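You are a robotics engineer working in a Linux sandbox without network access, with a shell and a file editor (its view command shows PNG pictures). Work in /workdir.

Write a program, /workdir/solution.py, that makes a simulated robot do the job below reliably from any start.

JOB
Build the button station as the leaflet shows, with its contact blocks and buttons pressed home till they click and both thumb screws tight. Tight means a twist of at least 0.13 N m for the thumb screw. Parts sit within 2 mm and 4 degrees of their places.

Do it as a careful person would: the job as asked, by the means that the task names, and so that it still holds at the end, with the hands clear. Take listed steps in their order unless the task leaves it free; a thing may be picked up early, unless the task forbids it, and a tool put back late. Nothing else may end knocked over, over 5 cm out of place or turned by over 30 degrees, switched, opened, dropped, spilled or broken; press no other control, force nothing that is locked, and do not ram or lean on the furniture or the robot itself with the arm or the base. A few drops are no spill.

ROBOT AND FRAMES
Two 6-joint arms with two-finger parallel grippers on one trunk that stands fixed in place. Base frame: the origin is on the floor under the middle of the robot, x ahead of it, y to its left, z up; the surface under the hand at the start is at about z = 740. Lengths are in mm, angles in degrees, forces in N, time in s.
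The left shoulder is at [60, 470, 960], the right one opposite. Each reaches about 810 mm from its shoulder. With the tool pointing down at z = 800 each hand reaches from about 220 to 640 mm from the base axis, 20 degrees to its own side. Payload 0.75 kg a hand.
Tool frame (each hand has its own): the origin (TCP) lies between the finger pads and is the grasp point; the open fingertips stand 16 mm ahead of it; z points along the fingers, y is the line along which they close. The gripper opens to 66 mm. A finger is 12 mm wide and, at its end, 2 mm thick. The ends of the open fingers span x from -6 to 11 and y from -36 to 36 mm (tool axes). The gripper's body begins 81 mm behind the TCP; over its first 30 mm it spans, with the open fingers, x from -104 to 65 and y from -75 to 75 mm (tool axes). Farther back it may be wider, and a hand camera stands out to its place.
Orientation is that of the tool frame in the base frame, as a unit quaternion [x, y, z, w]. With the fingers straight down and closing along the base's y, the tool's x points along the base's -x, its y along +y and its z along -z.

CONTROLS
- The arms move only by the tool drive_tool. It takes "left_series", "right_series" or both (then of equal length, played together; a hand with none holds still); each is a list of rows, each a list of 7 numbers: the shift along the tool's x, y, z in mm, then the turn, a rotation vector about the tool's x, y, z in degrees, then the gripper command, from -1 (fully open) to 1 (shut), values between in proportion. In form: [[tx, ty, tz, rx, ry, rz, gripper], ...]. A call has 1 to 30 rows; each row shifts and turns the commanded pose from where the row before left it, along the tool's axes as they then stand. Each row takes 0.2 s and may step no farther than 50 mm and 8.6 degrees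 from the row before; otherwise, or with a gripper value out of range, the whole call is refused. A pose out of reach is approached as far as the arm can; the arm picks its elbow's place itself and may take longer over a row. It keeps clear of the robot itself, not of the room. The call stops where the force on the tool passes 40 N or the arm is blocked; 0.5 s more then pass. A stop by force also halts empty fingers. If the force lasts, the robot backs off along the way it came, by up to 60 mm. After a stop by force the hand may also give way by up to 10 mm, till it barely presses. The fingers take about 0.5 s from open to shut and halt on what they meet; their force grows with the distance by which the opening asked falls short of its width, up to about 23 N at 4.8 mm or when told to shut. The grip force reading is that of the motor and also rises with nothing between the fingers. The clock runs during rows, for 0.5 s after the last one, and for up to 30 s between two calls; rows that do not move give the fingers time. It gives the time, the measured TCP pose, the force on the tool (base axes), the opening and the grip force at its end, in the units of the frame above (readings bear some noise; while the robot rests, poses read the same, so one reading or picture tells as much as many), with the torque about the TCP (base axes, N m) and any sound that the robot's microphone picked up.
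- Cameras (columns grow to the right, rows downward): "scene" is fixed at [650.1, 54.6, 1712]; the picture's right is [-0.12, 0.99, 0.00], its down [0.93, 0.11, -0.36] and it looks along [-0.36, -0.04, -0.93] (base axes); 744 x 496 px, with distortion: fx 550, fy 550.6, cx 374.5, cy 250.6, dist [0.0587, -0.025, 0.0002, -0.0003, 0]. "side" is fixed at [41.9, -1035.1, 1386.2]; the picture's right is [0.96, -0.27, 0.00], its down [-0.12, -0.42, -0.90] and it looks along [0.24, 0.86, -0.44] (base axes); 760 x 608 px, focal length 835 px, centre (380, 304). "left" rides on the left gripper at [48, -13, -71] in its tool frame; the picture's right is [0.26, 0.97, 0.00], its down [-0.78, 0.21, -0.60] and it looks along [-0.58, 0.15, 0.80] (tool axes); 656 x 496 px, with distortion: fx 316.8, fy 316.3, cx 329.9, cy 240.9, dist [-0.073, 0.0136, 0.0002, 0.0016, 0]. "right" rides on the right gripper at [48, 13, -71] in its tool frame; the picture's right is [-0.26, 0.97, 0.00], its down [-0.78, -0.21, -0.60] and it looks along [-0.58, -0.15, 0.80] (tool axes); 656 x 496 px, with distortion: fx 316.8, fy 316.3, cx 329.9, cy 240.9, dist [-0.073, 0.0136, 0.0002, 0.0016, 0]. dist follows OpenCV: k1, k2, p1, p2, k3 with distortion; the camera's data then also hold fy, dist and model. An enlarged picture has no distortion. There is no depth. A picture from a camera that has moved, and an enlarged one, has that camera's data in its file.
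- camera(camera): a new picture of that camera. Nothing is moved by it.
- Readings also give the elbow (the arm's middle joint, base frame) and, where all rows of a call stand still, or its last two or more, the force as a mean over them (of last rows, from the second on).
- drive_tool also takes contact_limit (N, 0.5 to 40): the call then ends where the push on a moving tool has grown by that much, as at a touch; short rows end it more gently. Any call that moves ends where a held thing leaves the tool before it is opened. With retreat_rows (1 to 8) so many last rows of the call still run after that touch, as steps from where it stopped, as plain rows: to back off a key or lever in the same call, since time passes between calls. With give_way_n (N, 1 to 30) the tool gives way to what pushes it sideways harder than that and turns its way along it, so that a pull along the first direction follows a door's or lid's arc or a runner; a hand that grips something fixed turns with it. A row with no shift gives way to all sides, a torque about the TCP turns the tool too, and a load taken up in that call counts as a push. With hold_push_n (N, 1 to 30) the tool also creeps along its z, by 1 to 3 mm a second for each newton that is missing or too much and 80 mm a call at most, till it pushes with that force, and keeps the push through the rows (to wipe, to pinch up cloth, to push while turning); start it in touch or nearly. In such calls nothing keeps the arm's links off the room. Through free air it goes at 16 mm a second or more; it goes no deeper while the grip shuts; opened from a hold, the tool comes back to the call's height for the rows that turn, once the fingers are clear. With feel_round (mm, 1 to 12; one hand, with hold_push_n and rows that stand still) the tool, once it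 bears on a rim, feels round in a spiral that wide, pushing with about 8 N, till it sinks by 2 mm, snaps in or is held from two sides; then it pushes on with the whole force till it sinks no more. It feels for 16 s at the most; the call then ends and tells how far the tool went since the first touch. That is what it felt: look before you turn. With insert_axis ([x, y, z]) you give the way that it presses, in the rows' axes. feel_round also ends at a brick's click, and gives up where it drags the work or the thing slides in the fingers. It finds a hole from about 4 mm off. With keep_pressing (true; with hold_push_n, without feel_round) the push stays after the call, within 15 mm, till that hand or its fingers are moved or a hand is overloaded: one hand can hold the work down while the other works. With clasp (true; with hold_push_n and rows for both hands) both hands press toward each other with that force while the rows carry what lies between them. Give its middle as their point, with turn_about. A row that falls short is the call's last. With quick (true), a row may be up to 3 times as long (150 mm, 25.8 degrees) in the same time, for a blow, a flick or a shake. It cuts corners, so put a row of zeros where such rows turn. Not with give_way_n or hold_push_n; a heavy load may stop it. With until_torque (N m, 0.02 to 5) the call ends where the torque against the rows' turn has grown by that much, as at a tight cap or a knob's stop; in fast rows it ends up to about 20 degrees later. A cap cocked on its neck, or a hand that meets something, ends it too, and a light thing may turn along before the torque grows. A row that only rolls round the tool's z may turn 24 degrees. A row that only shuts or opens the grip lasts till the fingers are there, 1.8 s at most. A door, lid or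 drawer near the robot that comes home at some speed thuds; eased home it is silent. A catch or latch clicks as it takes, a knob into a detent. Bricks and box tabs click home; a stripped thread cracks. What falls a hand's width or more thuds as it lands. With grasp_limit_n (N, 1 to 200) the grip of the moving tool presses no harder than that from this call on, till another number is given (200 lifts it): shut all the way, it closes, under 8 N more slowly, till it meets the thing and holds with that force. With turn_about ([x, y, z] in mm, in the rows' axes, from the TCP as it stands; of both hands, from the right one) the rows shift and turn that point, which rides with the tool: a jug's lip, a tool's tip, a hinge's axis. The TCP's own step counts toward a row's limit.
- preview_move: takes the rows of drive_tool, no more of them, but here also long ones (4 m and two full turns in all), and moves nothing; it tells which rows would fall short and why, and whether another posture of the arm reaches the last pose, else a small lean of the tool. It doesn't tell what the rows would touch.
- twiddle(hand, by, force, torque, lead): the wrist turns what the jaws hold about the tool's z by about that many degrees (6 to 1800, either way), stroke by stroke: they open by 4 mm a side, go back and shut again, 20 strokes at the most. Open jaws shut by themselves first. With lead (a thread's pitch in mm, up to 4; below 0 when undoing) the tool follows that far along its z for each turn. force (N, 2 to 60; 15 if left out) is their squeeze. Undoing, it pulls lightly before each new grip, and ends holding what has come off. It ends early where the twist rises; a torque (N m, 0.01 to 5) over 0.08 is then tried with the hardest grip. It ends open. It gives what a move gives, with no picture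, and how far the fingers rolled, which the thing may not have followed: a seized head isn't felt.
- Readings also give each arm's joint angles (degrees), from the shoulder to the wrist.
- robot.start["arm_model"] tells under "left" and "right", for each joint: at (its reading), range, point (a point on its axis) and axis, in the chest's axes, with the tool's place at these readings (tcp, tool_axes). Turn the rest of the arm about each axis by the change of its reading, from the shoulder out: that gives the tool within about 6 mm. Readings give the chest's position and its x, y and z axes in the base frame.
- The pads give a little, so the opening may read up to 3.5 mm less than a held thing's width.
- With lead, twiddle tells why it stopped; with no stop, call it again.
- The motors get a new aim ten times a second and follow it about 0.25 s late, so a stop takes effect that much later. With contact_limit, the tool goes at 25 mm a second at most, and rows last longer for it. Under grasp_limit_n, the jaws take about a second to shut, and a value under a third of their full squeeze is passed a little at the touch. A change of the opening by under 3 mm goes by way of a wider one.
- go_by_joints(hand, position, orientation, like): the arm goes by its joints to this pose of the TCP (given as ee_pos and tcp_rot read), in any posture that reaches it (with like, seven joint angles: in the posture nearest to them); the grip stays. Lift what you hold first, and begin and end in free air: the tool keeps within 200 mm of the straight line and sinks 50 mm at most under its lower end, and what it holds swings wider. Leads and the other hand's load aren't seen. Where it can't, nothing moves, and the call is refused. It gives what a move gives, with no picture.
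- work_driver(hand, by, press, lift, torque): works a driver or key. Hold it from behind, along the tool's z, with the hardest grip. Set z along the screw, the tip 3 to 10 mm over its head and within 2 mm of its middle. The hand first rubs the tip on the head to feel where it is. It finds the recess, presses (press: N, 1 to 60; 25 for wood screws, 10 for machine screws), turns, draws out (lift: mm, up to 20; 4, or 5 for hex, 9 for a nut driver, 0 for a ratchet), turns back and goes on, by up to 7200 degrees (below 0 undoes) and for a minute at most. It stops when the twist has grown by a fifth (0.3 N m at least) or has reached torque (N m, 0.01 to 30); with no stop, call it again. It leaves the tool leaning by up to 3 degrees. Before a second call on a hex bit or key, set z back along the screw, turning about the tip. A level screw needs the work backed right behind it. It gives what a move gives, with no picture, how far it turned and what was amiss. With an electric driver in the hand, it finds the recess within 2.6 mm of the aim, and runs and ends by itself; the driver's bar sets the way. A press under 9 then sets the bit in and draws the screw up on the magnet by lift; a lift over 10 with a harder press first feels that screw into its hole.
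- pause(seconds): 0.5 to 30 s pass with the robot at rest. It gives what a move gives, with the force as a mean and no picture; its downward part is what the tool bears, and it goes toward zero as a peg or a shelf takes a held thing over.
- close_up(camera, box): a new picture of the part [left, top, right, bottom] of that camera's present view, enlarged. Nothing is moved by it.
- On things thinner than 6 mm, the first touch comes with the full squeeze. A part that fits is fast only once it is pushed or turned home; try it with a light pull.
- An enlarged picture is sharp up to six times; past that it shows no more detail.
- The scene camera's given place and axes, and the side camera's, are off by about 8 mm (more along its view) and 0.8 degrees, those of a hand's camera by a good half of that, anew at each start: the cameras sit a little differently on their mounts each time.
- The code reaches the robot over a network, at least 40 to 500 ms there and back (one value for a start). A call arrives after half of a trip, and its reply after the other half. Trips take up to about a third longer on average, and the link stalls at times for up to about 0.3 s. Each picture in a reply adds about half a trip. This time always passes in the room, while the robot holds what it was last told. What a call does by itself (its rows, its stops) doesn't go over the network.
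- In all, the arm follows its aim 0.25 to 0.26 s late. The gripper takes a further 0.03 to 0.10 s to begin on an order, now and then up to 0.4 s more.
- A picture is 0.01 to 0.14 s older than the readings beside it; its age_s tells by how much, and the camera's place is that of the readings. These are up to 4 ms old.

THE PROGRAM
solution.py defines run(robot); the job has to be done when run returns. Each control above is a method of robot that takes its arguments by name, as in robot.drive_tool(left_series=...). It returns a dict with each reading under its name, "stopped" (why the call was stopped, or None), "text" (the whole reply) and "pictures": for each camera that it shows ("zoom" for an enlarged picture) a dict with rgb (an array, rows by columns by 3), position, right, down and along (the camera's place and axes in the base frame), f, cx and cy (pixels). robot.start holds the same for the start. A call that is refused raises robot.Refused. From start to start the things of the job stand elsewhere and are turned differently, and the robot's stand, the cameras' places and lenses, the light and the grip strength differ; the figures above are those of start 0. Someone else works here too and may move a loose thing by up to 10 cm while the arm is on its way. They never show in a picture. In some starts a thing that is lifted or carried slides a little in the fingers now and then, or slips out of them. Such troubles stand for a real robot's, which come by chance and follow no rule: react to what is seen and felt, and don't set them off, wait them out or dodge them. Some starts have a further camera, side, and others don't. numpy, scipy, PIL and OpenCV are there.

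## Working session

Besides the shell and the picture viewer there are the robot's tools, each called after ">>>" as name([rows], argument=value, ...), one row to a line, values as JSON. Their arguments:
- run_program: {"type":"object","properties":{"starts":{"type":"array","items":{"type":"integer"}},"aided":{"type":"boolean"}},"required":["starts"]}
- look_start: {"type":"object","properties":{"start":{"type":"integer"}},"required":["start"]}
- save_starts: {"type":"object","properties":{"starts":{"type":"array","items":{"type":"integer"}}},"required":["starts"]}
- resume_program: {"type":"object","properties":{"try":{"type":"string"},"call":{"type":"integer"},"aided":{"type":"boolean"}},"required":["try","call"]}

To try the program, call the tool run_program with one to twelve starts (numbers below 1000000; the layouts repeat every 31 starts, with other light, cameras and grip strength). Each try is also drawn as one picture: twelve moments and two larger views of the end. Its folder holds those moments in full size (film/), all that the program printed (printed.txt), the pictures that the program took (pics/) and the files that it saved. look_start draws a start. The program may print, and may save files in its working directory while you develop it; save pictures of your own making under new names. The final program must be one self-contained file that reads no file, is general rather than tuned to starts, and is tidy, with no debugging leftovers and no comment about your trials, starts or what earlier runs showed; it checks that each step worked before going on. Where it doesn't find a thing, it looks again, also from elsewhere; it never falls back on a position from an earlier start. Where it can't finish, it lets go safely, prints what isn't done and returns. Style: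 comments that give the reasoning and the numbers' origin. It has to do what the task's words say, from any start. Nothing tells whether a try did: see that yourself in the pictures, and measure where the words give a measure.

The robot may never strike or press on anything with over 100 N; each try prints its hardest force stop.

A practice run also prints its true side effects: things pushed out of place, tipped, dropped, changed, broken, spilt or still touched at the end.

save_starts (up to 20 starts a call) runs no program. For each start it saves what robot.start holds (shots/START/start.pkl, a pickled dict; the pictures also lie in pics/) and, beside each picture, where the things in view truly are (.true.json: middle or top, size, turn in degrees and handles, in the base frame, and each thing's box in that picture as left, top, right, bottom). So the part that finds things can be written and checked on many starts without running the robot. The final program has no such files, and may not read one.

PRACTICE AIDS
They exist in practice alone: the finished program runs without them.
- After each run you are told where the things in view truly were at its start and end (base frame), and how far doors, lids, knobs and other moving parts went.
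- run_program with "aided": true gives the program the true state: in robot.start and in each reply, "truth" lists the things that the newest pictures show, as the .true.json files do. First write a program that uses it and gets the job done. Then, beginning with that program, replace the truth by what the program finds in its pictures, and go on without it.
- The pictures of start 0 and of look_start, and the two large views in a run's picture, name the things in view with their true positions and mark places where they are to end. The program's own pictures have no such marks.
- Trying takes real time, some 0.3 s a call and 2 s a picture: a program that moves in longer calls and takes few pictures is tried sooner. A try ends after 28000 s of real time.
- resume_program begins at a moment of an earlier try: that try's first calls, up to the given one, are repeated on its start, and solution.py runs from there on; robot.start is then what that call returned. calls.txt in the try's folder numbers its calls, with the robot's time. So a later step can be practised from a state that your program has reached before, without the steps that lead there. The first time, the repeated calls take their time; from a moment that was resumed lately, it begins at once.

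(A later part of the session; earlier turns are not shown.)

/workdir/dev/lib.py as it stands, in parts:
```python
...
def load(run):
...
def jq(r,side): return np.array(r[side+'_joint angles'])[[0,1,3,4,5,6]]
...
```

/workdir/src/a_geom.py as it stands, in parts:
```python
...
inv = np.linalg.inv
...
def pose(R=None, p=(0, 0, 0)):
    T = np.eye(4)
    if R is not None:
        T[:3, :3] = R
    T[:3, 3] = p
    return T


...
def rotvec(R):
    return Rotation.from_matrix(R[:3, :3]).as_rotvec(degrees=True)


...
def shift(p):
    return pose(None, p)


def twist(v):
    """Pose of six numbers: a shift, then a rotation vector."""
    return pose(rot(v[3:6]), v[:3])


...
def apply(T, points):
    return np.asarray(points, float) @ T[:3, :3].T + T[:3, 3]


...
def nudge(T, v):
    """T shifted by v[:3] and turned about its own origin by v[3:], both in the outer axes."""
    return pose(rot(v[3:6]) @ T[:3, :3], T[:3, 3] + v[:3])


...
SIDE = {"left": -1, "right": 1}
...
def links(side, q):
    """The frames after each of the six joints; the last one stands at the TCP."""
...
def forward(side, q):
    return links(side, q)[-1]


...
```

```bash
cd /workdir; cat src/c_kit.py src/d_vision.py dev/lib.py dev/recorder.py dev/e3.py
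```

```text
# ----------------------------------------------------------------------------------------------
# The kit. Sizes were measured on enlarged pictures of the parts; z is the height above the floor.
# The board's frame has the base frame's axes and lies under the middle of the board.
# ----------------------------------------------------------------------------------------------

TABLE_Z, BOARD_Z = 740.0, 748.6
BOARD_HALF = np.array([140.0, 320.0])
STATION = np.array([-60.0, 0.0, BOARD_Z])      # middle of the base's underside
POSTS = [np.array([100.0, y, BOARD_Z]) for y in (-170.0, 170.0)]
# The leaflet's order, from the cable gland on: white, green, blue, and red in the yellow ring.
SLOT_Y = {"white": 63.0, "green": 21.0, "blue": -21.0, "red": -63.0}
SCREW_Y = (101.0, -101.0)
FLOOR, POCKET_TOP, LEDGE, RIM = 3.0, 10.0, 16.0, 22.0      # heights in the base


def board_meshes():
    hx, hy = BOARD_HALF
    meshes = [
        slab([(hx, hy, 0, TABLE_Z, "wood"), (hx, hy, 0, 748.1, "wood"), (134.2, 314.2, 0, 748.1, "mat"),
              (134.2, 314.2, 0, BOARD_Z, "mat"), (0, 0, 0, BOARD_Z, "mat")]),
        slab([(29, 116, 5, 0, "rim"), (29, 116, 5, LEDGE, "rim"), (25.5, 112.5, 3, LEDGE, "rim"),
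              (25.5, 112.5, 3, RIM, "rim"), (22.4, 109.4, 2, RIM, "inside"),
              (22.4, 109.4, 2, FLOOR, "inside"), (0, 0, 0, FLOOR, "inside")], STATION, 4),
        lathe([(7.5, 0, "black"), (7.5, 13, "black"), (4, 18, "black"), (0, 18, "black")],
              STATION + [0, 116, 9], 12, rot(-90 * X))]
    for post in POSTS:
        meshes.append(lathe([(16, 0, "wood"), (16, 3, "wood"), (9, 3, "wood"), (9, 46, "wood"),
                             (3.5, 46, "hole"), (0, 46, "hole")], post))
    for corner in np.array([[1, 1, 0], [1, -1, 0], [-1, 1, 0], [-1, -1, 0]]):
        meshes.append(box(4.9, 18.3, 0, 6.9, "wood", STATION + corner * [34.8, 108.5, 0]))
        meshes.append(box(7.8, 4.9, 0, 6.9, "wood", STATION + corner * [22.1, 121.9, 0]))
    for y in SLOT_Y.values():
        meshes.append(slab([(20.4, 12.4, 0, FLOOR, "inside"), (20.4, 12.4, 0, 9.7, "inside"),
                            (17.1, 9.1, 0, 9.7, "inside"), (17.1, 9.1, 0, FLOOR, "inside")],
                           STATION + y * Y))
    for y in SCREW_Y:
        meshes.append(lathe([(6.9, FLOOR, "brass"), (6.9, 21.6, "brass"), (0, 21.6, "brass")],
                            STATION + y * Y))
    return meshes


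BOARD = board_meshes()


# ----------------------------------------------------------------------------------------------
# Pictures, and fitting the shapes' edges to them
# ----------------------------------------------------------------------------------------------

class Picture:
    """A picture without distortion, its colours scaled by the camera's gain."""

    def __init__(self, data, gain=None):
        self.f, self.c = float(data["f"]), np.array([data["cx"], data["cy"]]) - 0.5
        self.told = pose(np.column_stack([data["right"], data["down"], data["along"]]),
                         data["position"])
        self.told[:3, :3] = Rotation.from_matrix(self.told[:3, :3]).as_matrix()
        self.pose = self.told
        rgb = np.asarray(data["rgb"], np.float32) / 255
        self.size = np.array(rgb.shape[1::-1])
        self.valid = np.ones(rgb.shape[:2], np.uint8)
        if "dist" in data:
            K = np.array([[self.f, 0, self.c[0]], [0, self.f, self.c[1]], [0, 0, 1]])
            lens = K * [[1, 1, 1], [1, data.get("fy", self.f) / self.f, 1], [1, 1, 1]]
            maps = cv2.initUndistortRectifyMap(lens, np.asarray(data["dist"], float), None, K,
                                               tuple(self.size.tolist()), cv2.CV_32FC1)
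            rgb = cv2.remap(rgb, *maps, cv2.INTER_CUBIC, borderMode=cv2.BORDER_REPLICATE)
            self.valid = cv2.remap(self.valid, *maps, cv2.INTER_NEAREST)
        self.raw = rgb
        self.set_gain(np.ones(3) if gain is None else gain)

    def set_gain(self, gain):
        self.gain = gain
        self.rgb = cv2.GaussianBlur(self.raw / gain.astype(np.float32), (0, 0), 0.7)

    def project(self, points):
        return points[..., :2] / np.maximum(points[..., 2:], 1.0) * self.f + self.c

    def pixel(self, points):
        return self.project(apply(inv(self.pose), points))

    def rays(self, uv):
        return np.concatenate([(uv - self.c) / self.f, np.ones_like(uv[..., :1])], -1)

    def contains(self, uv, margin=3):
        return np.all((uv > margin) & (uv < self.size - 1 - margin), -1)

    def at(self, uv, image=None):
        """Colours at pixel positions (rows by columns by 2)."""
        return cv2.remap(self.rgb if image is None else image, uv.astype(np.float32), None,
                         cv2.INTER_LINEAR, borderMode=cv2.BORDER_REPLICATE)

    def look(self, paint, normal):
        """The colour to expect: the light comes from above, so sides are darker than tops."""
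        return COLOURS[paint] * (0.65 + 0.35 * np.maximum(normal @ self.pose[2, :3], -0.4))[..., None]


def mismatch(seen, expected):
    """How unlike two colours are, in squared standard deviations.

    Shade changes brightness by a third or so, but hardly the shares of red, green and blue.
    """
    seen, expected = seen + 0.06, expected + 0.06
    a, b = seen.sum(-1, keepdims=True), expected.sum(-1, keepdims=True)
    return ((seen / a - expected / b) ** 2).sum(-1) / 0.05 ** 2 + np.log(a / b)[..., 0] ** 2 / 0.33 ** 2


class Edges:
    """Points on the visible edges of some items, with the colours expected on either side."""

    def __init__(self, picture, items, used, spacing):
        owners, local, ways = [], [], []
        for k in used:
            meshes, T = items[k]
            eye = inv(T)[:3, 3]
            for m in meshes:
                facing = ((eye - m.points[m.faces[:, 0]]) * m.normals).sum(1) > 0
                a, b = facing[m.edges[:, 2]], facing[m.edges[:, 3]]
                e = m.edges[(a != b) | (a & m.sharp)]
                p, way = m.points[e[:, 0]], m.points[e[:, 1]] - m.points[e[:, 0]]
                ends = apply(T, np.stack([p, p + way]))
                reach = np.maximum(ends[..., 2].mean(0), 60)
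                length = norm(np.cross(unit(ends.mean(0)), ends[1] - ends[0]), axis=1)
                # Spread the points evenly along the edges laid end to end.
                run = np.r_[0, np.cumsum(length * picture.f / reach)]
                s = np.arange(spacing / 2, run[-1], spacing)
                i = np.searchsorted(run, s) - 1
                local.append(p[i] + way[i] * ((s - run[i]) / np.diff(run)[i])[:, None])
                ways.append(unit(way[i]))
                owners.append(np.full(len(i), k))
        self.owner, self.local = np.concatenate(owners), np.vstack(local)
        points = self.points(items)
        uv = picture.project(points)
        way = unit(picture.project(self.points(items, np.vstack(ways) * 0.1)) - uv)
        keep = np.flatnonzero(picture.contains(uv, 5) & (points[:, 2] > 15))
        uv, z, across = uv[keep], points[keep, 2], way[keep, ::-1] * [1, -1]
        probes = np.vstack([uv - 1.8 * across, uv + 1.8 * across])
        depth, owner, paint, normal = cast(items, picture.rays(probes))
        normal[owner < 0] = picture.pose[2, :3]
        sides = picture.look(paint, normal).reshape(2, -1, 3)
        depth, owner = depth.reshape(2, -1), owner.reshape(2, -1)
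        # An edge is hidden if something else is nearer on one side, or its own item on both.
        nearer = depth < z - 1.5 - 4 * z / picture.f
        hidden = nearer.all(0) | (nearer & (owner != self.owner[keep])).any(0)
        step = sides[1] - sides[0]
        good = ~hidden & (norm(step, axis=1) > 0.12)
        self.owner, self.local = self.owner[keep][good], self.local[keep][good]
        self.across, self.sides, self.step = across[good], sides[:, good], step[good]
        self.picture, self.depth = picture, z[good]

    def points(self, items, offset=0):
        T = np.array([item[1] for item in items])[self.owner]
        return np.einsum("nij,nj->ni", T[:, :3, :3], self.local + offset) + T[:, :3, 3]

    def pixels(self, items):
        return self.picture.project(self.points(items))

    def match(self, uv, reach):
        """Search across each edge for the step in colour; gives its offset and a weight."""
        s = np.arange(-reach - 4, reach + 5)
        line = uv[:, None] + s[:, None] * self.across[:, None]
        beside = self.across[:, None, ::-1] * [1.5, -1.5]
        colour = sum(self.picture.at(line + k * beside) for k in (-1, 0, 1)) / 3
        slope = np.einsum("nsc,nc->ns", colour[:, 2:] - colour[:, :-2], unit(self.step))
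        before, here, after = slope[:, 2:-4], slope[:, 3:-3], slope[:, 4:-2]
        unlike = (mismatch(colour[:, 1:-7], self.sides[0][:, None])
                  + mismatch(colour[:, 7:-1], self.sides[1][:, None]))
        strength = np.clip(here / (0.2 * norm(self.step, axis=1)[:, None] + 0.02), 0, 1)
        quality = strength ** 2 / (1 + (unlike / 7) ** 2) * ((here >= before) & (here > after))
        quality *= self.picture.contains(line[:, 4:-4])
        merit = quality * np.sqrt(np.abs(here)) * np.exp(-(s[4:-4] / reach) ** 2)
        i, best = np.arange(len(uv)), merit.argmax(1)
        a, b, c = before[i, best], here[i, best], after[i, best]
        return s[4:-4][best] + 0.5 * (c - a) / np.maximum(2 * b - a - c, 1e-6), quality[i, best]


class Fit:
    """Finds n numbers x so that the items of place(x) line up with the pictures.

    place(x) gives for each picture a list of (meshes, pose in the camera's frame). The first
    `used` of them are fitted and the others only hide them or lie behind. x is scaled so that 1 is
    what each number may well be off by; that keeps what a picture cannot tell near its guess.
    """

    def __init__(self, pictures, place, n, used=1, spacing=7):
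        self.pictures, self.place, self.used, self.spacing = pictures, place, used, spacing
        self.x = np.zeros(n)
        self.support, self.count, self.information = 0.0, 0, np.eye(n)

    def edges(self, spacing):
        return [Edges(p, items, range(self.used), spacing)
                for p, items in zip(self.pictures, self.place(self.x))]

    def linear(self, edges):
        """Where the edge points show, and how they move with x."""
        def pixels(x):
            return np.vstack([e.pixels(items) for e, items in zip(edges, self.place(x))])
        uv = pixels(self.x)
        return uv, np.stack([pixels(self.x + 0.01 * d) - uv for d in np.eye(len(self.x))], 2) * 100

    def search(self, rounds=5, tries=600):
        """For a poor guess: try many x on blurred gradients, narrowing round the best ones."""
        rng = np.random.default_rng(0)
        picture, spread = self.pictures[0], np.eye(len(self.x))
        for _ in range(rounds):
            e = self.edges(self.spacing * 2)[0]
            if len(e.owner) < 8:
                break
            uv, J = self.linear([e])
            pick = rng.permutation(len(uv))[:220]
            steps = rng.multivariate_normal(0 * self.x, spread, tries)
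            moves = np.einsum("nik,tk->tni", J[pick], steps)
            blur = float(np.clip(0.25 * moves.std(), 1.0, 6.0))
            soft = cv2.GaussianBlur(picture.rgb, (0, 0), blur)
            spots = uv[pick] + moves
            a, b = (picture.at(spots + k * 1.3 * blur * e.across[pick], soft) for k in (-1, 1))
            agree = np.clip(((b - a) * e.step[pick]).sum(-1) / (e.step[pick] ** 2).sum(-1), -0.1, 0.5)
            unlike = mismatch(a, e.sides[0, pick]) + mismatch(b, e.sides[1, pick])
            score = (agree / (1 + unlike / 10) * picture.contains(spots)).mean(1)
            score *= np.exp(-0.01 * ((self.x + steps) ** 2).sum(1))
            best = steps[np.argsort(-score)[:tries // 25]]
            self.x = self.x + best[:5].mean(0)
            spread = np.cov(best.T) + 0.1 * spread
        return self

    def refine(self, reaches=(10, 5, 3)):
        """Robust least squares on the edges found within a shrinking reach (pixels)."""
        for reach in reaches:
            edges = [e for e in self.edges(self.spacing)]
            self.count = sum(len(e.owner) for e in edges)
            if self.count < 6:
                self.support = 0.0
                break
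            uv, J = self.linear(edges)
            parts = np.split(uv, np.cumsum([len(e.owner) for e in edges])[:-1])
            found = [e.match(p, reach) for e, p in zip(edges, parts) if len(p)]
            offset, quality = (np.concatenate(v) for v in zip(*found))
            A = np.einsum("ni,nik->nk", np.vstack([e.across for e in edges]), J)
            # An edge is good to half a pixel, and the shapes to a fifth of a millimetre.
            sigma = np.concatenate([np.hypot(0.5, 0.2 * e.picture.f / e.depth) for e in edges])
            step = 0 * self.x
            for width in np.geomspace(reach, 1.5, 6):
                miss = offset - A @ step
                weight = quality / (1 + (miss / np.maximum(width, 1.5 * sigma)) ** 2) ** 2
                # Neighbouring points err alike, so each counts for a quarter only.
                W = A.T * (0.25 * weight / sigma ** 2)
                self.information = W @ A + np.eye(len(step))
                step = np.linalg.solve(self.information, W @ offset - self.x)
            self.x = self.x + step
            self.support = float(weight.mean())
            self.detail = edges, uv + J @ step, offset - A @ step, weight
        return self
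import glob, pickle, time, sys, os, json
for _f in sorted(glob.glob('/workdir/src/[a-z]_*.py')):
    exec(compile(open(_f).read(), _f, 'exec'))
np.set_printoptions(precision=2, suppress=True, linewidth=170)
def draw(fit, k=0, scale=1):
    edges, uv, miss, w = fit.detail
    o = sum(len(e.owner) for e in edges[:k]); e = edges[k]; n = len(e.owner)
    im = (np.clip(e.picture.rgb, 0, 1) * 255).astype(np.uint8)[:, :, ::-1].copy()
    im = cv2.resize(im, None, fx=scale, fy=scale, interpolation=cv2.INTER_CUBIC)
    for p, m, ww, a in zip(uv[o:o+n], miss[o:o+n], w[o:o+n], e.across):
        c = (0, 255, 0) if ww > .4 else (0, 255, 255) if ww > .1 else (0, 0, 255)
        P = ((p + .5) * scale - .5) * 16
        cv2.circle(im, tuple(int(v) for v in P), 14, c, -1, cv2.LINE_AA, 4)
    return im
def grid(ims, cols, name='/workdir/view/a.png', sc=1):
    h = max(i.shape[0] for i in ims); w = max(i.shape[1] for i in ims)
    S = np.zeros(((len(ims) + cols - 1) // cols * h, cols * w, 3), np.uint8)
    for k, im in enumerate(ims):
        S[k // cols * h:k // cols * h + im.shape[0], k % cols * w:k % cols * w + im.shape[1]] = im
    if sc != 1: S = cv2.resize(S, None, fx=sc, fy=sc, interpolation=cv2.INTER_AREA if sc < 1 else cv2.INTER_CUBIC)
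    cv2.imwrite(name, S)
def bgr(rgb): return (np.clip(rgb, 0, 1) * 255).astype(np.uint8)[:, :, ::-1].copy()
def load(run):
    L=[json.loads(l) for l in open(f'/workdir/runs/{run}/calls.jsonl')]
    last=L[0]['r']
    for c in L:
        if 'clock' in c['r']: last=c['r']
        c['read']=last; c['run']=run
    files=sorted((f for f in glob.glob(f'/workdir/runs/{run}/pics/*.json') if not os.path.basename(f).startswith('000') and 'true' not in f),key=lambda f:int(os.path.basename(f).split('_')[0]))
    cs=[c for c in L[1:] if c['pics']]
    for c,f in zip(cs,files[max(0,len(files)-len(cs)):]): c['file']=f[:-5]
    return L
def picdata(c,cam=None):
    cam=cam or c['pics'][0]
    b=c.get('file') or f"/workdir/runs/{c['run']}/pics/000_{cam}"
    d=json.load(open(b+'.json')); d['rgb']=cv2.imread(b+'.png')[:,:,::-1]
    return d
def jq(r,side): return np.array(r[side+'_joint angles'])[[0,1,3,4,5,6]]
def rp(r,side): return pose(Rotation.from_quat(r[side+'_tcp_rot']).as_matrix(),r[side+'_ee_pos'])
def sources(meshes, local):
    """for each local point: global vertex ids and t of the nearest edge"""
    off=np.cumsum([0]+[len(m.points) for m in meshes]); V=np.vstack([m.points for m in meshes])
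    E=np.vstack([m.edges[:,:2]+o for m,o in zip(meshes,off)])
    a=V[E[:,0]].astype('f'); d=(V[E[:,1]]-V[E[:,0]]).astype('f'); loc=local.astype('f')
    t=np.clip((loc@d.T-(a*d).sum(1))/(d*d).sum(1),0,1)
    dist=sum((loc[:,None,k]-a[None,:,k]-t*d[None,:,k])**2 for k in range(3))
    i=dist.argmin(1)
    return E[i,0],E[i,1],t[np.arange(len(i)),i]
def dims_step(fits, make, D, keys, item=0, prior=1.0):
    """one Gauss-Newton step on the dimensions; fits are refined Fits"""
    M=make(D); V=np.vstack([m.points for m in M])
    dV=[(np.vstack([m.points for m in make({**D,k:D[k]+.01})])-V)/.01 for k in keys]
    H=np.eye(len(keys))/prior**2; g=np.zeros(len(keys))
    for f in fits:
        edges,uv,miss,w=f.detail
        _,J=f.linear(edges); items=f.place(f.x)
        A=np.einsum('ni,nik->nk',np.vstack([e.across for e in edges]),J)
        Bs=[]
        for e,it in zip(edges,items):
            i0,i1,t=sources(M,e.local); p0=e.pixels(it); own=(np.isin(e.owner,item))[:,None]
            Bs.append(np.stack([((e.picture.project(e.points(it,own*.01*(d[i0]*(1-t[:,None])+d[i1]*t[:,None])))-p0)*e.across).sum(1)/.01 for d in dV],1))
        Bm=np.vstack(Bs)
        sigma=np.concatenate([np.hypot(0.5,0.2*e.picture.f/e.depth) for e in edges]); W=.25*w/sigma**2
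        Haa=A.T*W@A+np.eye(A.shape[1]); Hab=A.T*W@Bm; ga=A.T*W@miss-f.x
        H+=Bm.T*W@Bm-Hab.T@np.linalg.solve(Haa,Hab); g+=Bm.T*W@miss-Hab.T@np.linalg.solve(Haa,ga)
    s=np.linalg.solve(H,g); sd=np.sqrt(np.diag(inv(H)))
    print(' '.join(f'{k}={D[k]+a:.2f}({b:.2f})' for k,a,b in zip(keys,s,sd)))
    return {**D,**{k:D[k]+a for k,a in zip(keys,s)}}
def survey(p, items, step=9):
    u,v=np.meshgrid(np.arange(4,p.size[0]-4,step),np.arange(4,p.size[1]-4,step)); uv=np.stack([u,v],-1).astype(float)
    d,o,pa,n=cast(items,p.rays(uv.reshape(-1,2)))
    return p.at(uv,p.raw).reshape(-1,3),o,pa,n
def mat_gain(p,items):
    c,o,pa,n=survey(p,items); m=(o>=0)&(pa==MATERIALS.index('mat')); c=c[m]
    c=c[(c[:,2]>1.2*c[:,0])&(c[:,2]>.22)]
    return np.median(c,0)/PAINT['mat'] if len(c)>50 else None
def boardpose(c,L):
    for d in L[:c['n']+1][::-1]:
        for t in d['r'].get('truth',[]):
            if t['name']=='station kit board': return pose(rot([0,0,t['yaw']+90]),[*t['centre'][:2],0])

import json as _json, time as _time
class Recorder:
    """Development only: logs every call."""
    def __init__(self, robot):
        self._r=robot; self.start=robot.start; self.Refused=robot.Refused; self.n=0; self.tag=''
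        self._f=open('calls.jsonl','w'); self._log('start',{},robot.start)
    def _log(self,name,k,r):
        d={a:b for a,b in r.items() if a not in('pictures','arm_model')}
        if 'truth' in d and name!='start' and not r.get('pictures'): d.pop('truth')
        self._f.write(_json.dumps(dict(n=self.n,call=name,tag=self.tag,args=k,r=d,pics=list(r.get('pictures',{}))),default=lambda o:np.asarray(o).tolist())+'\n'); self._f.flush()
    def __getattr__(self,name):
        def call(**k):
            self.n+=1
            try: r=getattr(self._r,name)(**k)
            except self.Refused as e:
                self._log(name,k,{'refused':str(e)}); raise
            self._log(name,k,r); return r
        return call

def jq(r,side): return np.array(r[side+'_joint angles'])[[0,1,3,4,5,6]]
def down(p,yaw=0,tilt=(0,0)):
    return pose(rot([*tilt,0])@rot([0,0,yaw])@np.diag([-1.,1,-1]),p)
def run(robot):
    robot=Recorder(robot)
    tr=robot.start['truth']
    B=np.array([t for t in tr if t['name']=='station kit board'][0]['centre'])
    rng=np.random.default_rng(int(robot.start['left_ee_pos'][0]*10))
    Q={}; G={'left':-1,'right':-1}
    PARK={'left':np.array([-15,-35,130,0,80,-15.]),'right':np.array([-15,-35,130,0,80,-15.])}
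    for s in SIDE:
        T=forward(s,jq(robot.start,s)); T[2,3]=max(T[2,3],1000)
        robot.go_by_joints(hand=s,position=T[:3,3].tolist(),orientation=Rotation.from_matrix(T[:3,:3]).as_quat().tolist())
        Q[s]=inverse(s,T)
    def move(goals):
        n=1
        while True:
            rows={s:[untwist(inv(forward(s,Q[s]+(q-Q[s])*k/n))@forward(s,Q[s]+(q-Q[s])*(k+1)/n)) for k in range(n)] for s,q in goals.items()}
            m=max(max(norm(r[:3])/48,norm(r[3:])/8.3) for v in rows.values() for r in v)
            if m<1: break
            n=int(np.ceil(n*m))
        for k in range(0,n,30):
            r=robot.drive_tool(**{s+'_series':[[*map(float,x),G[s]] for x in v[k:k+30]] for s,v in rows.items()})
            if r['stopped']: print('stopped',r['stopped'])
        for s,q in goals.items(): Q[s]=q
        return r
    for s in SIDE:
        PARK[s]=inverse(s,down([330,-520*SIDE[s],1080],-20*SIDE[s]))
    move(PARK)
    robot.tag='scene'; r=robot.camera(camera='scene'); p=Picture(r['pictures']['scene'])
    def zoom(cam,p,P,half):
        c=apply(inv(p.pose),P); u,v=p.project(c); h=p.f*half/c[2]
        if not p.contains(np.array([u,v]),h*.7): return
        robot.close_up(camera=cam,box=[int(max(u-h,0)),int(max(v-h*.67,0)),int(min(u+h,p.size[0])),int(min(v+h*.67,p.size[1]))])
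    robot.tag='tile'
    for dy in(-250,0,250): zoom('scene',p,B+[0,dy,0],330)
    robot.tag='sidetile'
    for dy in(-150,0,150): zoom('side',Picture(robot.start['pictures']['side']),B+[0,dy,0],150)
    for s in SIDE:
        k=0; robot.tag='calib'
        while k<18:
            if k<12:
                P=B+[rng.uniform(-140,20),rng.uniform(-250,250),0]; P[2]=rng.uniform(850,930)
                tl=rng.normal(0,16,2)*(k%3>0); T=down(P,rng.uniform(-150,150) if k%2 else rng.uniform(-50,50),tl)
            else:
                t=[t for t in tr if 'station' not in t['name']][rng.integers(8)]
                P=np.array(t['centre'])+[0,0,65]; tl=rng.normal(0,10,2); T=down(P,rng.uniform(-150,150),tl)
            q=inverse(s,T)
            if rng.random()<0.003: k+=1
            if q is None or norm(tl)>40 or q[4]<20 or q[2]<20 or abs(q[3])>100 or abs(q[5])>170 or q[4]>115: continue
            path=[forward(s,Q[s]+(q-Q[s])*a) for a in np.linspace(0,1,12)]
            pts=np.array([apply(F,[[0,0,16],[-110,0,-80],[65,0,-60],[0,75,-70],[0,-75,-70]]) for F in path]).reshape(-1,3)
            if pts[:,2].min()<803 or (pts[:,0]-(pts[:,2]-740)*0.5).max()>B[0]+150 or (pts[:,0]<200)@(pts[:,2]<900): continue
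            G[s]=[-1,-1,-.5,0,-1,.5][k%6]
            move({s:q}); robot.pause(seconds=0.5); robot.camera(camera=s)
            if k>=12: robot.close_up(camera=s,box=[200,20,460,220])
            if k%4==0:
                for d in(4,-4):
                    q=Q[s].copy(); move({s:q+d*np.array([1,-.5,-.5,1,1,1])*(1 if d>0 else .7)}); move({s:q}); robot.camera(camera=s)
            k+=1
        G[s]=-1; T=forward(s,Q[s]); T[2,3]+=80; q=inverse(s,T)
        if q is not None: move({s:q})
        move({s:PARK[s]})
```

```bash
cd /workdir; cat dev/ba3.py dev/ba4.py dev/ba1.py dev/ba2.py
```

```text
exec(open('/workdir/dev/lib.py').read())
out=pickle.load(open('dev/ba1.pkl','rb'))
for o in out:
    o['gain']=o['gain']*np.array([.38/.41,.5/.51,.61/.59])
    p=Picture(picdata(o['c']),o['gain'])
    f=Fit([p],lambda x:[[(BOARD,inv(nudge(p.told,x*o['sig']))@o['W'])]],6,spacing=8); f.x=o['x']; f.refine((8,4,3))
    o.update(x=f.x,support=f.support,count=f.count,info=f.information,told=p.told)
pickle.dump(out,open('dev/ba3.pkl','wb'))
exec(open('/workdir/dev/lib.py').read())
out=pickle.load(open('dev/ba3.pkl','rb'))
for run in ('007_start7','007_start12'):
  for s in SIDE:
    O=[o for o in out if o['c']['run']==run and o['c']['args']['camera']==s and o['support']>.25 and o['count']>300 and o['c']['call']=='camera']
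    for o in O[:14]:
        q=jq(o['c']['read'],s); T=forward(s,q); M=inv(T)@o['told']; C=nudge(o['told'],o['x']*o['sig'])
        q2=inverse(s,C@inv(M))
        print(run[-2:],s[0],q.round().astype(int),q2-q if q2 is not None else None,np.sqrt(np.diag(inv(o['info'])))*o['sig'],round(o['support'],2))
exec(open('/workdir/dev/lib.py').read())
pics=[]
for s in (5,7,26,2,12,15):
    L=load(f'007_start{s}')
    for c in L:
        if not c['pics'] or c['n']==0 or (s==5 and c['n']>170): continue
        pics.append((c,boardpose(c,L)))
print(len(pics))
B=board_meshes(); gains={}; out=[]
for c,W in pics:
    cam=c['args']['camera']; p=Picture(picdata(c))
    key=(c['run'],cam)
    if key not in gains:
        g=mat_gain(p,[(B,inv(p.told)@W)])
        if g is None: continue
        gains[key]=g; print(key,g)
    p.set_gain(gains[key])
    sig=np.array([8,8,8,.8,.8,.8]) if cam in('scene','side') else np.array([6,6,6,3,3,3])
    f=Fit([p],lambda x,p=p,sig=sig,W=W:[[(B,inv(nudge(p.told,x*sig))@W)]],6).search().refine()
    out.append(dict(c=c,W=W,gain=gains[key],x=f.x,sig=sig,support=f.support,count=f.count,sd=np.sqrt(np.diag(inv(f.information)))*sig))
pickle.dump(out,open('dev/ba1.pkl','wb'))
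print(np.histogram([o['support'] for o in out],np.arange(0,.8,.05)))
exec(open('/workdir/dev/lib.py').read())
out=pickle.load(open('dev/ba1.pkl','rb'))
use=[o for o in out if o['support']>.35 and o['count']>300]
use=[o for i,o in enumerate(use) if o['c']['tag']!='calib' or i%2]
print(len(use))
keys=[k for k in D if k not in('oy','top')]
D1=dict(D,posty=165.,fr=16.,pr=9.)
P=[Picture(picdata(o['c']),o['gain']) for o in use]
for it in range(4):
    B=board_meshes(D1); fits=[]
    for o,p in zip(use,P):
        f=Fit([p],lambda x,p=p,o=o:[[(B,inv(nudge(p.told,x*o['sig']))@o['W'])]],6,spacing=11); f.x=o['x']; f.refine((6,4) if it<2 else (3,)); o['x']=f.x
        if f.count>100: fits.append(f)
    print(np.mean([f.support for f in fits]))
    D1=dims_step(fits,board_meshes,D1,keys)
col={}
for o,p in zip(use,P):
    p.pose=nudge(p.told,o['x']*o['sig'])
    c,ow,pa,n=survey(p,[(B,inv(p.pose)@o['W'])]); c=c/o['gain']; nz=n@p.pose[2,:3]
    pa[ow<0]=0; nz[ow<0]=1
    for m in np.unique(pa):
        for up in(0,1):
            k=(pa==m)&((nz>.5)==up)&((c.max(1)>.25)|(MATERIALS[m]=='black'))
            if k.sum()>4: col.setdefault((MATERIALS[m],up),[]).append(np.median(c[k],0))
for k in sorted(col): print(k,len(col[k]),np.median(col[k],0),np.percentile(np.sum(col[k],1)/3,[10,90]))
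```

View /workdir/start0/pics/000_scene.png

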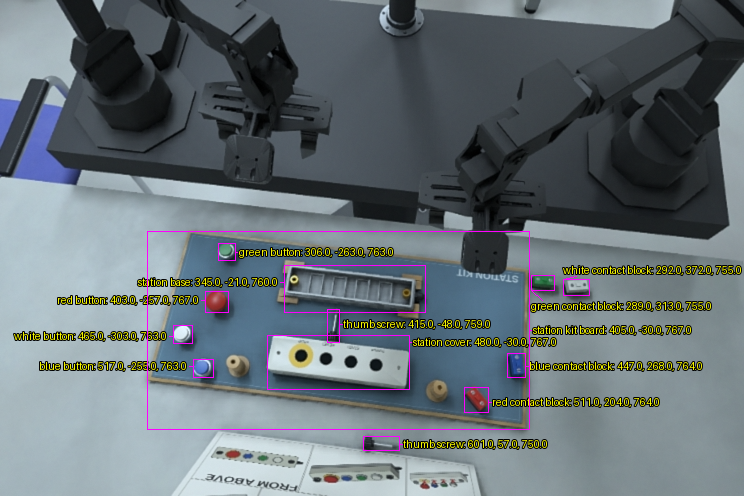

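View /workdir/start0/pics/000_left.png

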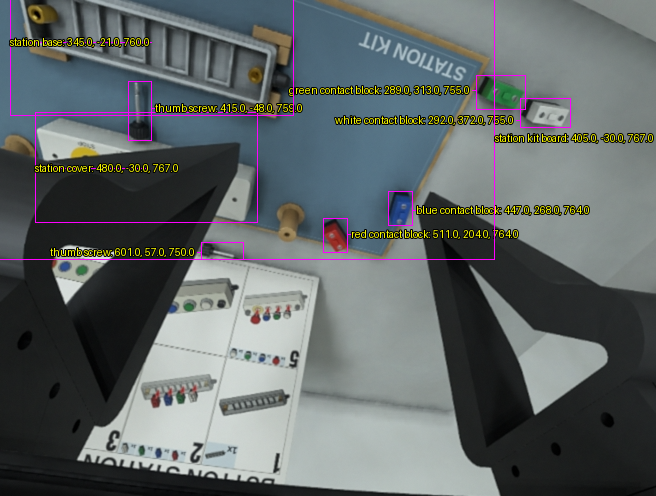

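```bash
cd /workdir; export OMP_NUM_THREADS=1; cat > dev/ba5.py <<'E'
exec(open('/workdir/dev/lib.py').read())
from scipy.optimize import least_squares
out=pickle.load(open('dev/ba3.pkl','rb'))
G={}
for o in out:
    s=o['c']['args']['camera']
    if s in SIDE and o['support']>.25 and o['count']>300 and o['c']['call']=='camera' and o['c']['tag']=='calib':
        q=jq(o['c']['read'],s); T=forward(s,q)
        G.setdefault((o['c']['run'],s),[]).append(dict(q=q,M=inv(T)@o['told'],C=nudge(o['told'],o['x']*o['sig']),sd=np.sqrt(np.diag(inv(o['info'])))*o['sig'],L=np.linalg.cholesky(o['info']).T/o['sig'],n=o['c']['n']))
def grav(s,q):
    F=links(s,q); 
    # crude masses (kg) at link midpoints
    pts=[(apply(F[1],[30,0,200]),.8,1),(apply(F[2],[0,0,100]),.45,2),(apply(F[3],[0,0,-50]),.4,3),(apply(F[4],[0,0,40]),.12,4),(apply(F[5],[0,0,-110]),.6,5)]
    ax=[F[0][:3,2]*SIDE[s],F[1][:3,1],F[2][:3,1],F[3][:3,2]*SIDE[s],F[4][:3,1],F[5][:3,2]*SIDE[s]]
    return np.array([sum(np.cross(p-F[j][:3,3],-9.81e-3*m*Z)@ax[j] for p,m,k in pts if k>=j) for j in range(6)])
def fit(O,s,mode):
    M0=O[0]['M']
    tq=[grav(s,o['q']) for o in O]
    sig=np.r_[[2.5]*6,[4]*3,[.5]*3,[1,1,.01,.01,.01,.3],[.5]*6,[1.]*6]
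    use=np.ones(len(sig)); 
    if 'g' not in mode: use[18:24]=0
    if 's' not in mode: use[24:30]=0
    if 'w' in mode: sig[12:18]=[5,5,5,1,1,1]
    def res(x,raw=False):
        y=x*sig*use; r=[]
        for o,t in zip(O,tq):
            C=nudge(pose(None,[400,0,750]),y[12:18])@shift([-400,0,-750])@forward(s,o['q']+y[:6]+y[18:24]*t+y[24:30]*(o['q']-O[0]['q'])/100)@M0@twist(y[6:12])
            d=np.r_[C[:3,3]-o['C'][:3,3],rotvec(C[:3,:3]@o['C'][:3,:3].T)]
            r.append(d if raw else d/np.hypot(o['sd'],[.3,.3,.3,.06,.06,.06]))
        return np.array(r) if raw else np.r_[np.concatenate(r),x]
    f=least_squares(res,0*sig,loss='soft_l1'); return f.x*sig*use,res(f.x,True),f.cost
if __name__=='__main__':
  for (run,s),O in G.items():
    print(run,s,len(O))
    for mode in ('','g','gs','gsw'):
        y,r,c=fit(O,s,mode); print('  ',mode.ljust(4),round(c),np.sqrt(np.median(r**2,0))*1.48, y[:6] ,y[6:12] if mode=='' else y[18:24] if mode=='g' else y[24:30] if mode=='gs' else y[12:18])
E
python dev/ba5.py
```

```text
007_start5 left 22
        73 [0.31 0.37 0.97 0.16 0.16 0.09] [ 0.09 -0.12  0.11 -0.83  1.56  1.29] [-1.    0.79  3.13 -0.14  0.64  0.29]
   g    61 [0.26 0.23 0.5  0.12 0.11 0.09] [-0.01  0.59 -0.23 -0.82  1.54  1.13] [ 0.   -0.05  0.02  0.5  -0.29  0.  ]
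   gs   54 [0.34 0.37 0.45 0.08 0.08 0.09] [ 0.06  0.46  0.11 -0.78  1.47  1.23] [-0.47 -0.36 -0.01 -0.6   0.26  0.03]
   gsw  47 [0.36 0.39 0.39 0.09 0.09 0.11] [ 0.1  -0.2   0.4  -0.83  1.55  1.28] [ 1.82 -1.09 -4.94  0.26  0.32 -0.35]
007_start5 right 15
        35 [0.38 0.42 0.34 0.09 0.1  0.05] [-0.46  0.3  -0.01  0.78  0.1  -1.68] [-2.89  2.95  4.78 -0.34 -0.15 -0.14]
   g    34 [0.39 0.47 0.45 0.08 0.08 0.05] [-0.46  0.11  0.12  0.78  0.09 -1.68] [-0.    0.02 -0.03 -0.32 -0.21  0.  ]
   gs   30 [0.31 0.34 0.24 0.09 0.08 0.04] [-0.43  0.87  0.46  0.77  0.02 -1.68] [-0.24  0.34 -0.49  0.24 -0.05  0.04]
   gsw  25 [0.25 0.19 0.16 0.05 0.06 0.07] [-0.53  0.38  0.82  1.    0.2  -1.7 ] [ 0.76  0.59 -1.22 -0.12 -0.22  0.02]
007_start7 left 22
        49 [0.35 0.33 0.46 0.07 0.13 0.07] [-1.31 -0.17  0.03  2.9   1.24  3.72] [ 4.46 -0.4  -0.88  0.01 -0.25 -0.42]
   g    46 [0.34 0.39 0.43 0.08 0.14 0.08] [-1.33  0.3  -0.71  2.91  1.1   3.66] [-0.   -0.04  0.21 -0.06 -0.59  0.  ]
   gs   43 [0.3  0.37 0.33 0.06 0.12 0.07] [-1.33  0.22 -0.    2.9   1.02  3.61] [ 0.05 -0.36 -0.32  0.15  0.29  0.1 ]
   gsw  40 [0.26 0.32 0.32 0.06 0.11 0.07] [-1.17 -0.17  0.05  2.76  1.18  3.68] [ 1.32 -0.03 -1.07 -0.09  0.14 -0.25]
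007_start7 right 20
        44 [0.26 0.48 0.42 0.1  0.16 0.05] [-1.45 -0.14  0.23  3.98 -0.38 -3.3 ] [ 3.89  1.3   1.51 -0.01 -0.24 -0.39]
   g    43 [0.27 0.45 0.36 0.09 0.18 0.04] [-1.46 -0.26  0.27  3.99 -0.37 -3.3 ] [-0.    0.01  0.   -0.3   0.17  0.  ]
   gs   42 [0.21 0.38 0.34 0.1  0.16 0.05] [-1.45  0.41  0.19  4.01 -0.47 -3.28] [-0.17  0.74 -0.17  0.12 -0.26 -0.03]
   gsw  40 [0.26 0.45 0.34 0.08 0.14 0.05] [-1.38  0.4   0.02  3.96 -0.42 -3.23] [-0.44 -1.97 -0.04  0.06  0.03  0.1 ]
007_start26 left 13
        32 [0.42 0.82 0.28 0.17 0.12 0.16] [-1.39 -0.38 -0.02  3.4   1.45  4.21] [-1.41 -2.69  2.79  0.22 -0.   -0.09]
   g    31 [0.48 0.81 0.26 0.12 0.11 0.17] [-1.39 -0.25 -0.23  3.4   1.42  4.19] [ 0.   -0.01  0.07 -0.15 -0.28  0.  ]
   gs   28 [0.41 0.73 0.32 0.1  0.14 0.08] [-1.34 -0.99  0.04  3.39  1.35  4.09] [-0.52 -0.78  0.31  0.16  0.33 -0.01]
   gsw  21 [0.39 0.38 0.39 0.1  0.08 0.08] [-1.12 -1.96  0.14  3.12  1.49  4.08] [-0.46  2.68 -4.48  0.1   0.5  -0.26]
007_start26 right 27
        132 [0.62 0.49 0.42 0.11 0.16 0.09] [-0.74  0.21 -0.21  0.84  2.68  2.55] [-2.78 -1.86 -0.47 -0.31 -0.16  0.01]
   g    129 [0.55 0.46 0.35 0.08 0.13 0.1 ] [-0.74  0.42 -0.48  0.84  2.65  2.53] [ 0.   -0.03  0.09 -0.09 -0.4   0.  ]
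   gs   123 [0.53 0.44 0.31 0.07 0.14 0.1 ] [-0.71  0.77 -0.73  0.84  2.66  2.52] [-0.19  0.64 -0.01  0.26 -0.31  0.04]
   gsw  114 [0.53 0.37 0.51 0.08 0.13 0.1 ] [-0.75  1.01 -0.57  0.98  2.63  2.46] [ 3.77  1.49  0.48 -0.06 -0.18  0.65]
007_start2 left 18
        90 [0.6  0.28 0.55 0.13 0.2  0.12] [-1.2   0.26 -0.38  2.41  1.86 -1.62] [ 2.28 -2.84  3.47 -0.49  0.21  0.19]
   g    80 [0.72 0.28 0.78 0.1  0.12 0.1 ] [-1.15  1.1  -0.49  2.35  1.83 -1.59] [-0.   -0.09 -0.03 -0.32 -0.78  0.  ]
   gs   74 [0.8  0.28 0.5  0.08 0.09 0.1 ] [-1.16  0.92  1.16  2.35  1.66 -1.64] [-0.01 -0.71 -1.12  0.35 -0.62  0.11]
   gsw  66 [0.55 0.2  0.42 0.09 0.1  0.06] [-0.99  0.81  0.36  2.28  1.68 -1.63] [ 0.3   1.2  -5.36  0.19  0.57 -0.24]
007_start2 right 20
        71 [0.58 0.46 0.57 0.1  0.08 0.09] [-0.42  0.03  0.25  0.89 -0.08  0.42] [-1.22  1.07 -3.09 -0.01 -0.28 -0.15]
   g    71 [0.63 0.49 0.53 0.09 0.1  0.09] [-0.42  0.16  0.09  0.9  -0.09  0.4 ] [-0.   -0.01  0.04 -0.34 -0.07  0.  ]
   gs   67 [0.6  0.47 0.51 0.1  0.07 0.07] [-0.43 -1.01  0.4   0.91 -0.11  0.37] [-0.36 -1.29 -0.15  0.35 -0.47 -0.04]
   gsw  64 [0.55 0.49 0.47 0.11 0.07 0.08] [-0.48 -0.68  0.28  1.14 -0.15  0.37] [-0.37 -1.72 -1.18 -0.29 -0.05  0.19]
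007_start12 left 22
        108 [0.41 0.54 0.64 0.2  0.25 0.08] [-0.15 -0.11 -0.09  0.49  0.23  2.3 ] [-0.16 -0.89  6.25 -0.1  -0.42 -0.42]
   g    103 [0.38 0.51 0.58 0.17 0.13 0.08] [-0.15 -0.12 -0.15  0.51  0.34  2.29] [-0.    0.    0.    0.59  1.03  0.  ]
   gs   97 [0.4  0.5  0.41 0.23 0.14 0.08] [-0.17  0.09  0.5   0.5   0.33  2.22] [-0.02 -0.55 -1.05 -0.53 -0.99 -0.01]
   gsw  88 [0.41 0.61 0.53 0.17 0.11 0.07] [-0.09 -0.55  0.28  0.38  0.22  2.28] [-0.74  0.71 -0.91  0.19  0.47  0.09]
007_start12 right 23
        133 [0.64 0.34 0.52 0.08 0.17 0.06] [ 0.06  0.16 -0.27 -0.25  0.41 -0.9 ] [ 7.7  -1.25 -7.4  -0.07 -0.08 -0.17]
   g    131 [0.52 0.29 0.5  0.13 0.19 0.05] [ 0.06  0.33 -0.79 -0.26  0.4  -0.89] [-0.   -0.02  0.17  0.03  0.05  0.  ]
   gs   130 [0.54 0.4  0.44 0.11 0.19 0.07] [ 0.07  0.27 -0.6  -0.24  0.35 -0.89] [-0.12 -0.18 -0.16 -0.06 -0.14  0.04]
   gsw  125 [0.62 0.35 0.55 0.12 0.15 0.05] [ 0.12 -0.18 -0.21 -0.36  0.44 -0.83] [ 0.62  0.91 -2.89  0.01  0.22  0.01]
007_start15 left 25
        145 [0.33 0.41 0.93 0.1  0.15 0.11] [-0.06 -0.4   0.5   1.25 -1.71 -1.5 ] [ 2.77  4.21  4.47  0.15 -0.    0.02]
   g    141 [0.33 0.69 0.83 0.14 0.13 0.12] [-0.08 -0.53  0.28  1.24 -1.74 -1.51] [ 0.    0.    0.13 -0.06 -0.42  0.  ]
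   gs   138 [0.28 0.64 0.74 0.13 0.12 0.1 ] [-0.03 -0.78  0.95  1.23 -1.79 -1.45] [ 0.26 -0.12 -0.34 -0.31 -0.2   0.04]
   gsw  123 [0.34 0.6  0.36 0.13 0.11 0.11] [-0.03 -2.8   2.44  1.22 -1.59 -1.4 ] [ -1.29   1.26 -11.77   0.48   0.36   0.12]
007_start15 right 21
        93 [0.67 0.6  0.73 0.19 0.15 0.08] [ 1.02  0.44 -0.37 -3.56  0.73  1.51] [ 3.71 -1.38 -1.38 -0.24 -0.4  -0.24]
   g    91 [0.69 0.53 0.73 0.16 0.13 0.07] [ 1.02  0.49 -0.59 -3.55  0.72  1.51] [-0.   -0.01  0.07 -0.07  0.58  0.  ]
   gs   88 [0.64 0.33 0.65 0.12 0.15 0.07] [ 1.07  0.19 -0.83 -3.56  0.69  1.57] [-0.34 -0.42  0.21  0.14 -0.18  0.  ]
   gsw  71 [0.24 0.38 0.71 0.2  0.07 0.06] [ 0.96  1.31 -1.21 -3.29  0.25  1.57] [-0.38 -0.28 -0.5  -0.64 -0.02  0.08]
```

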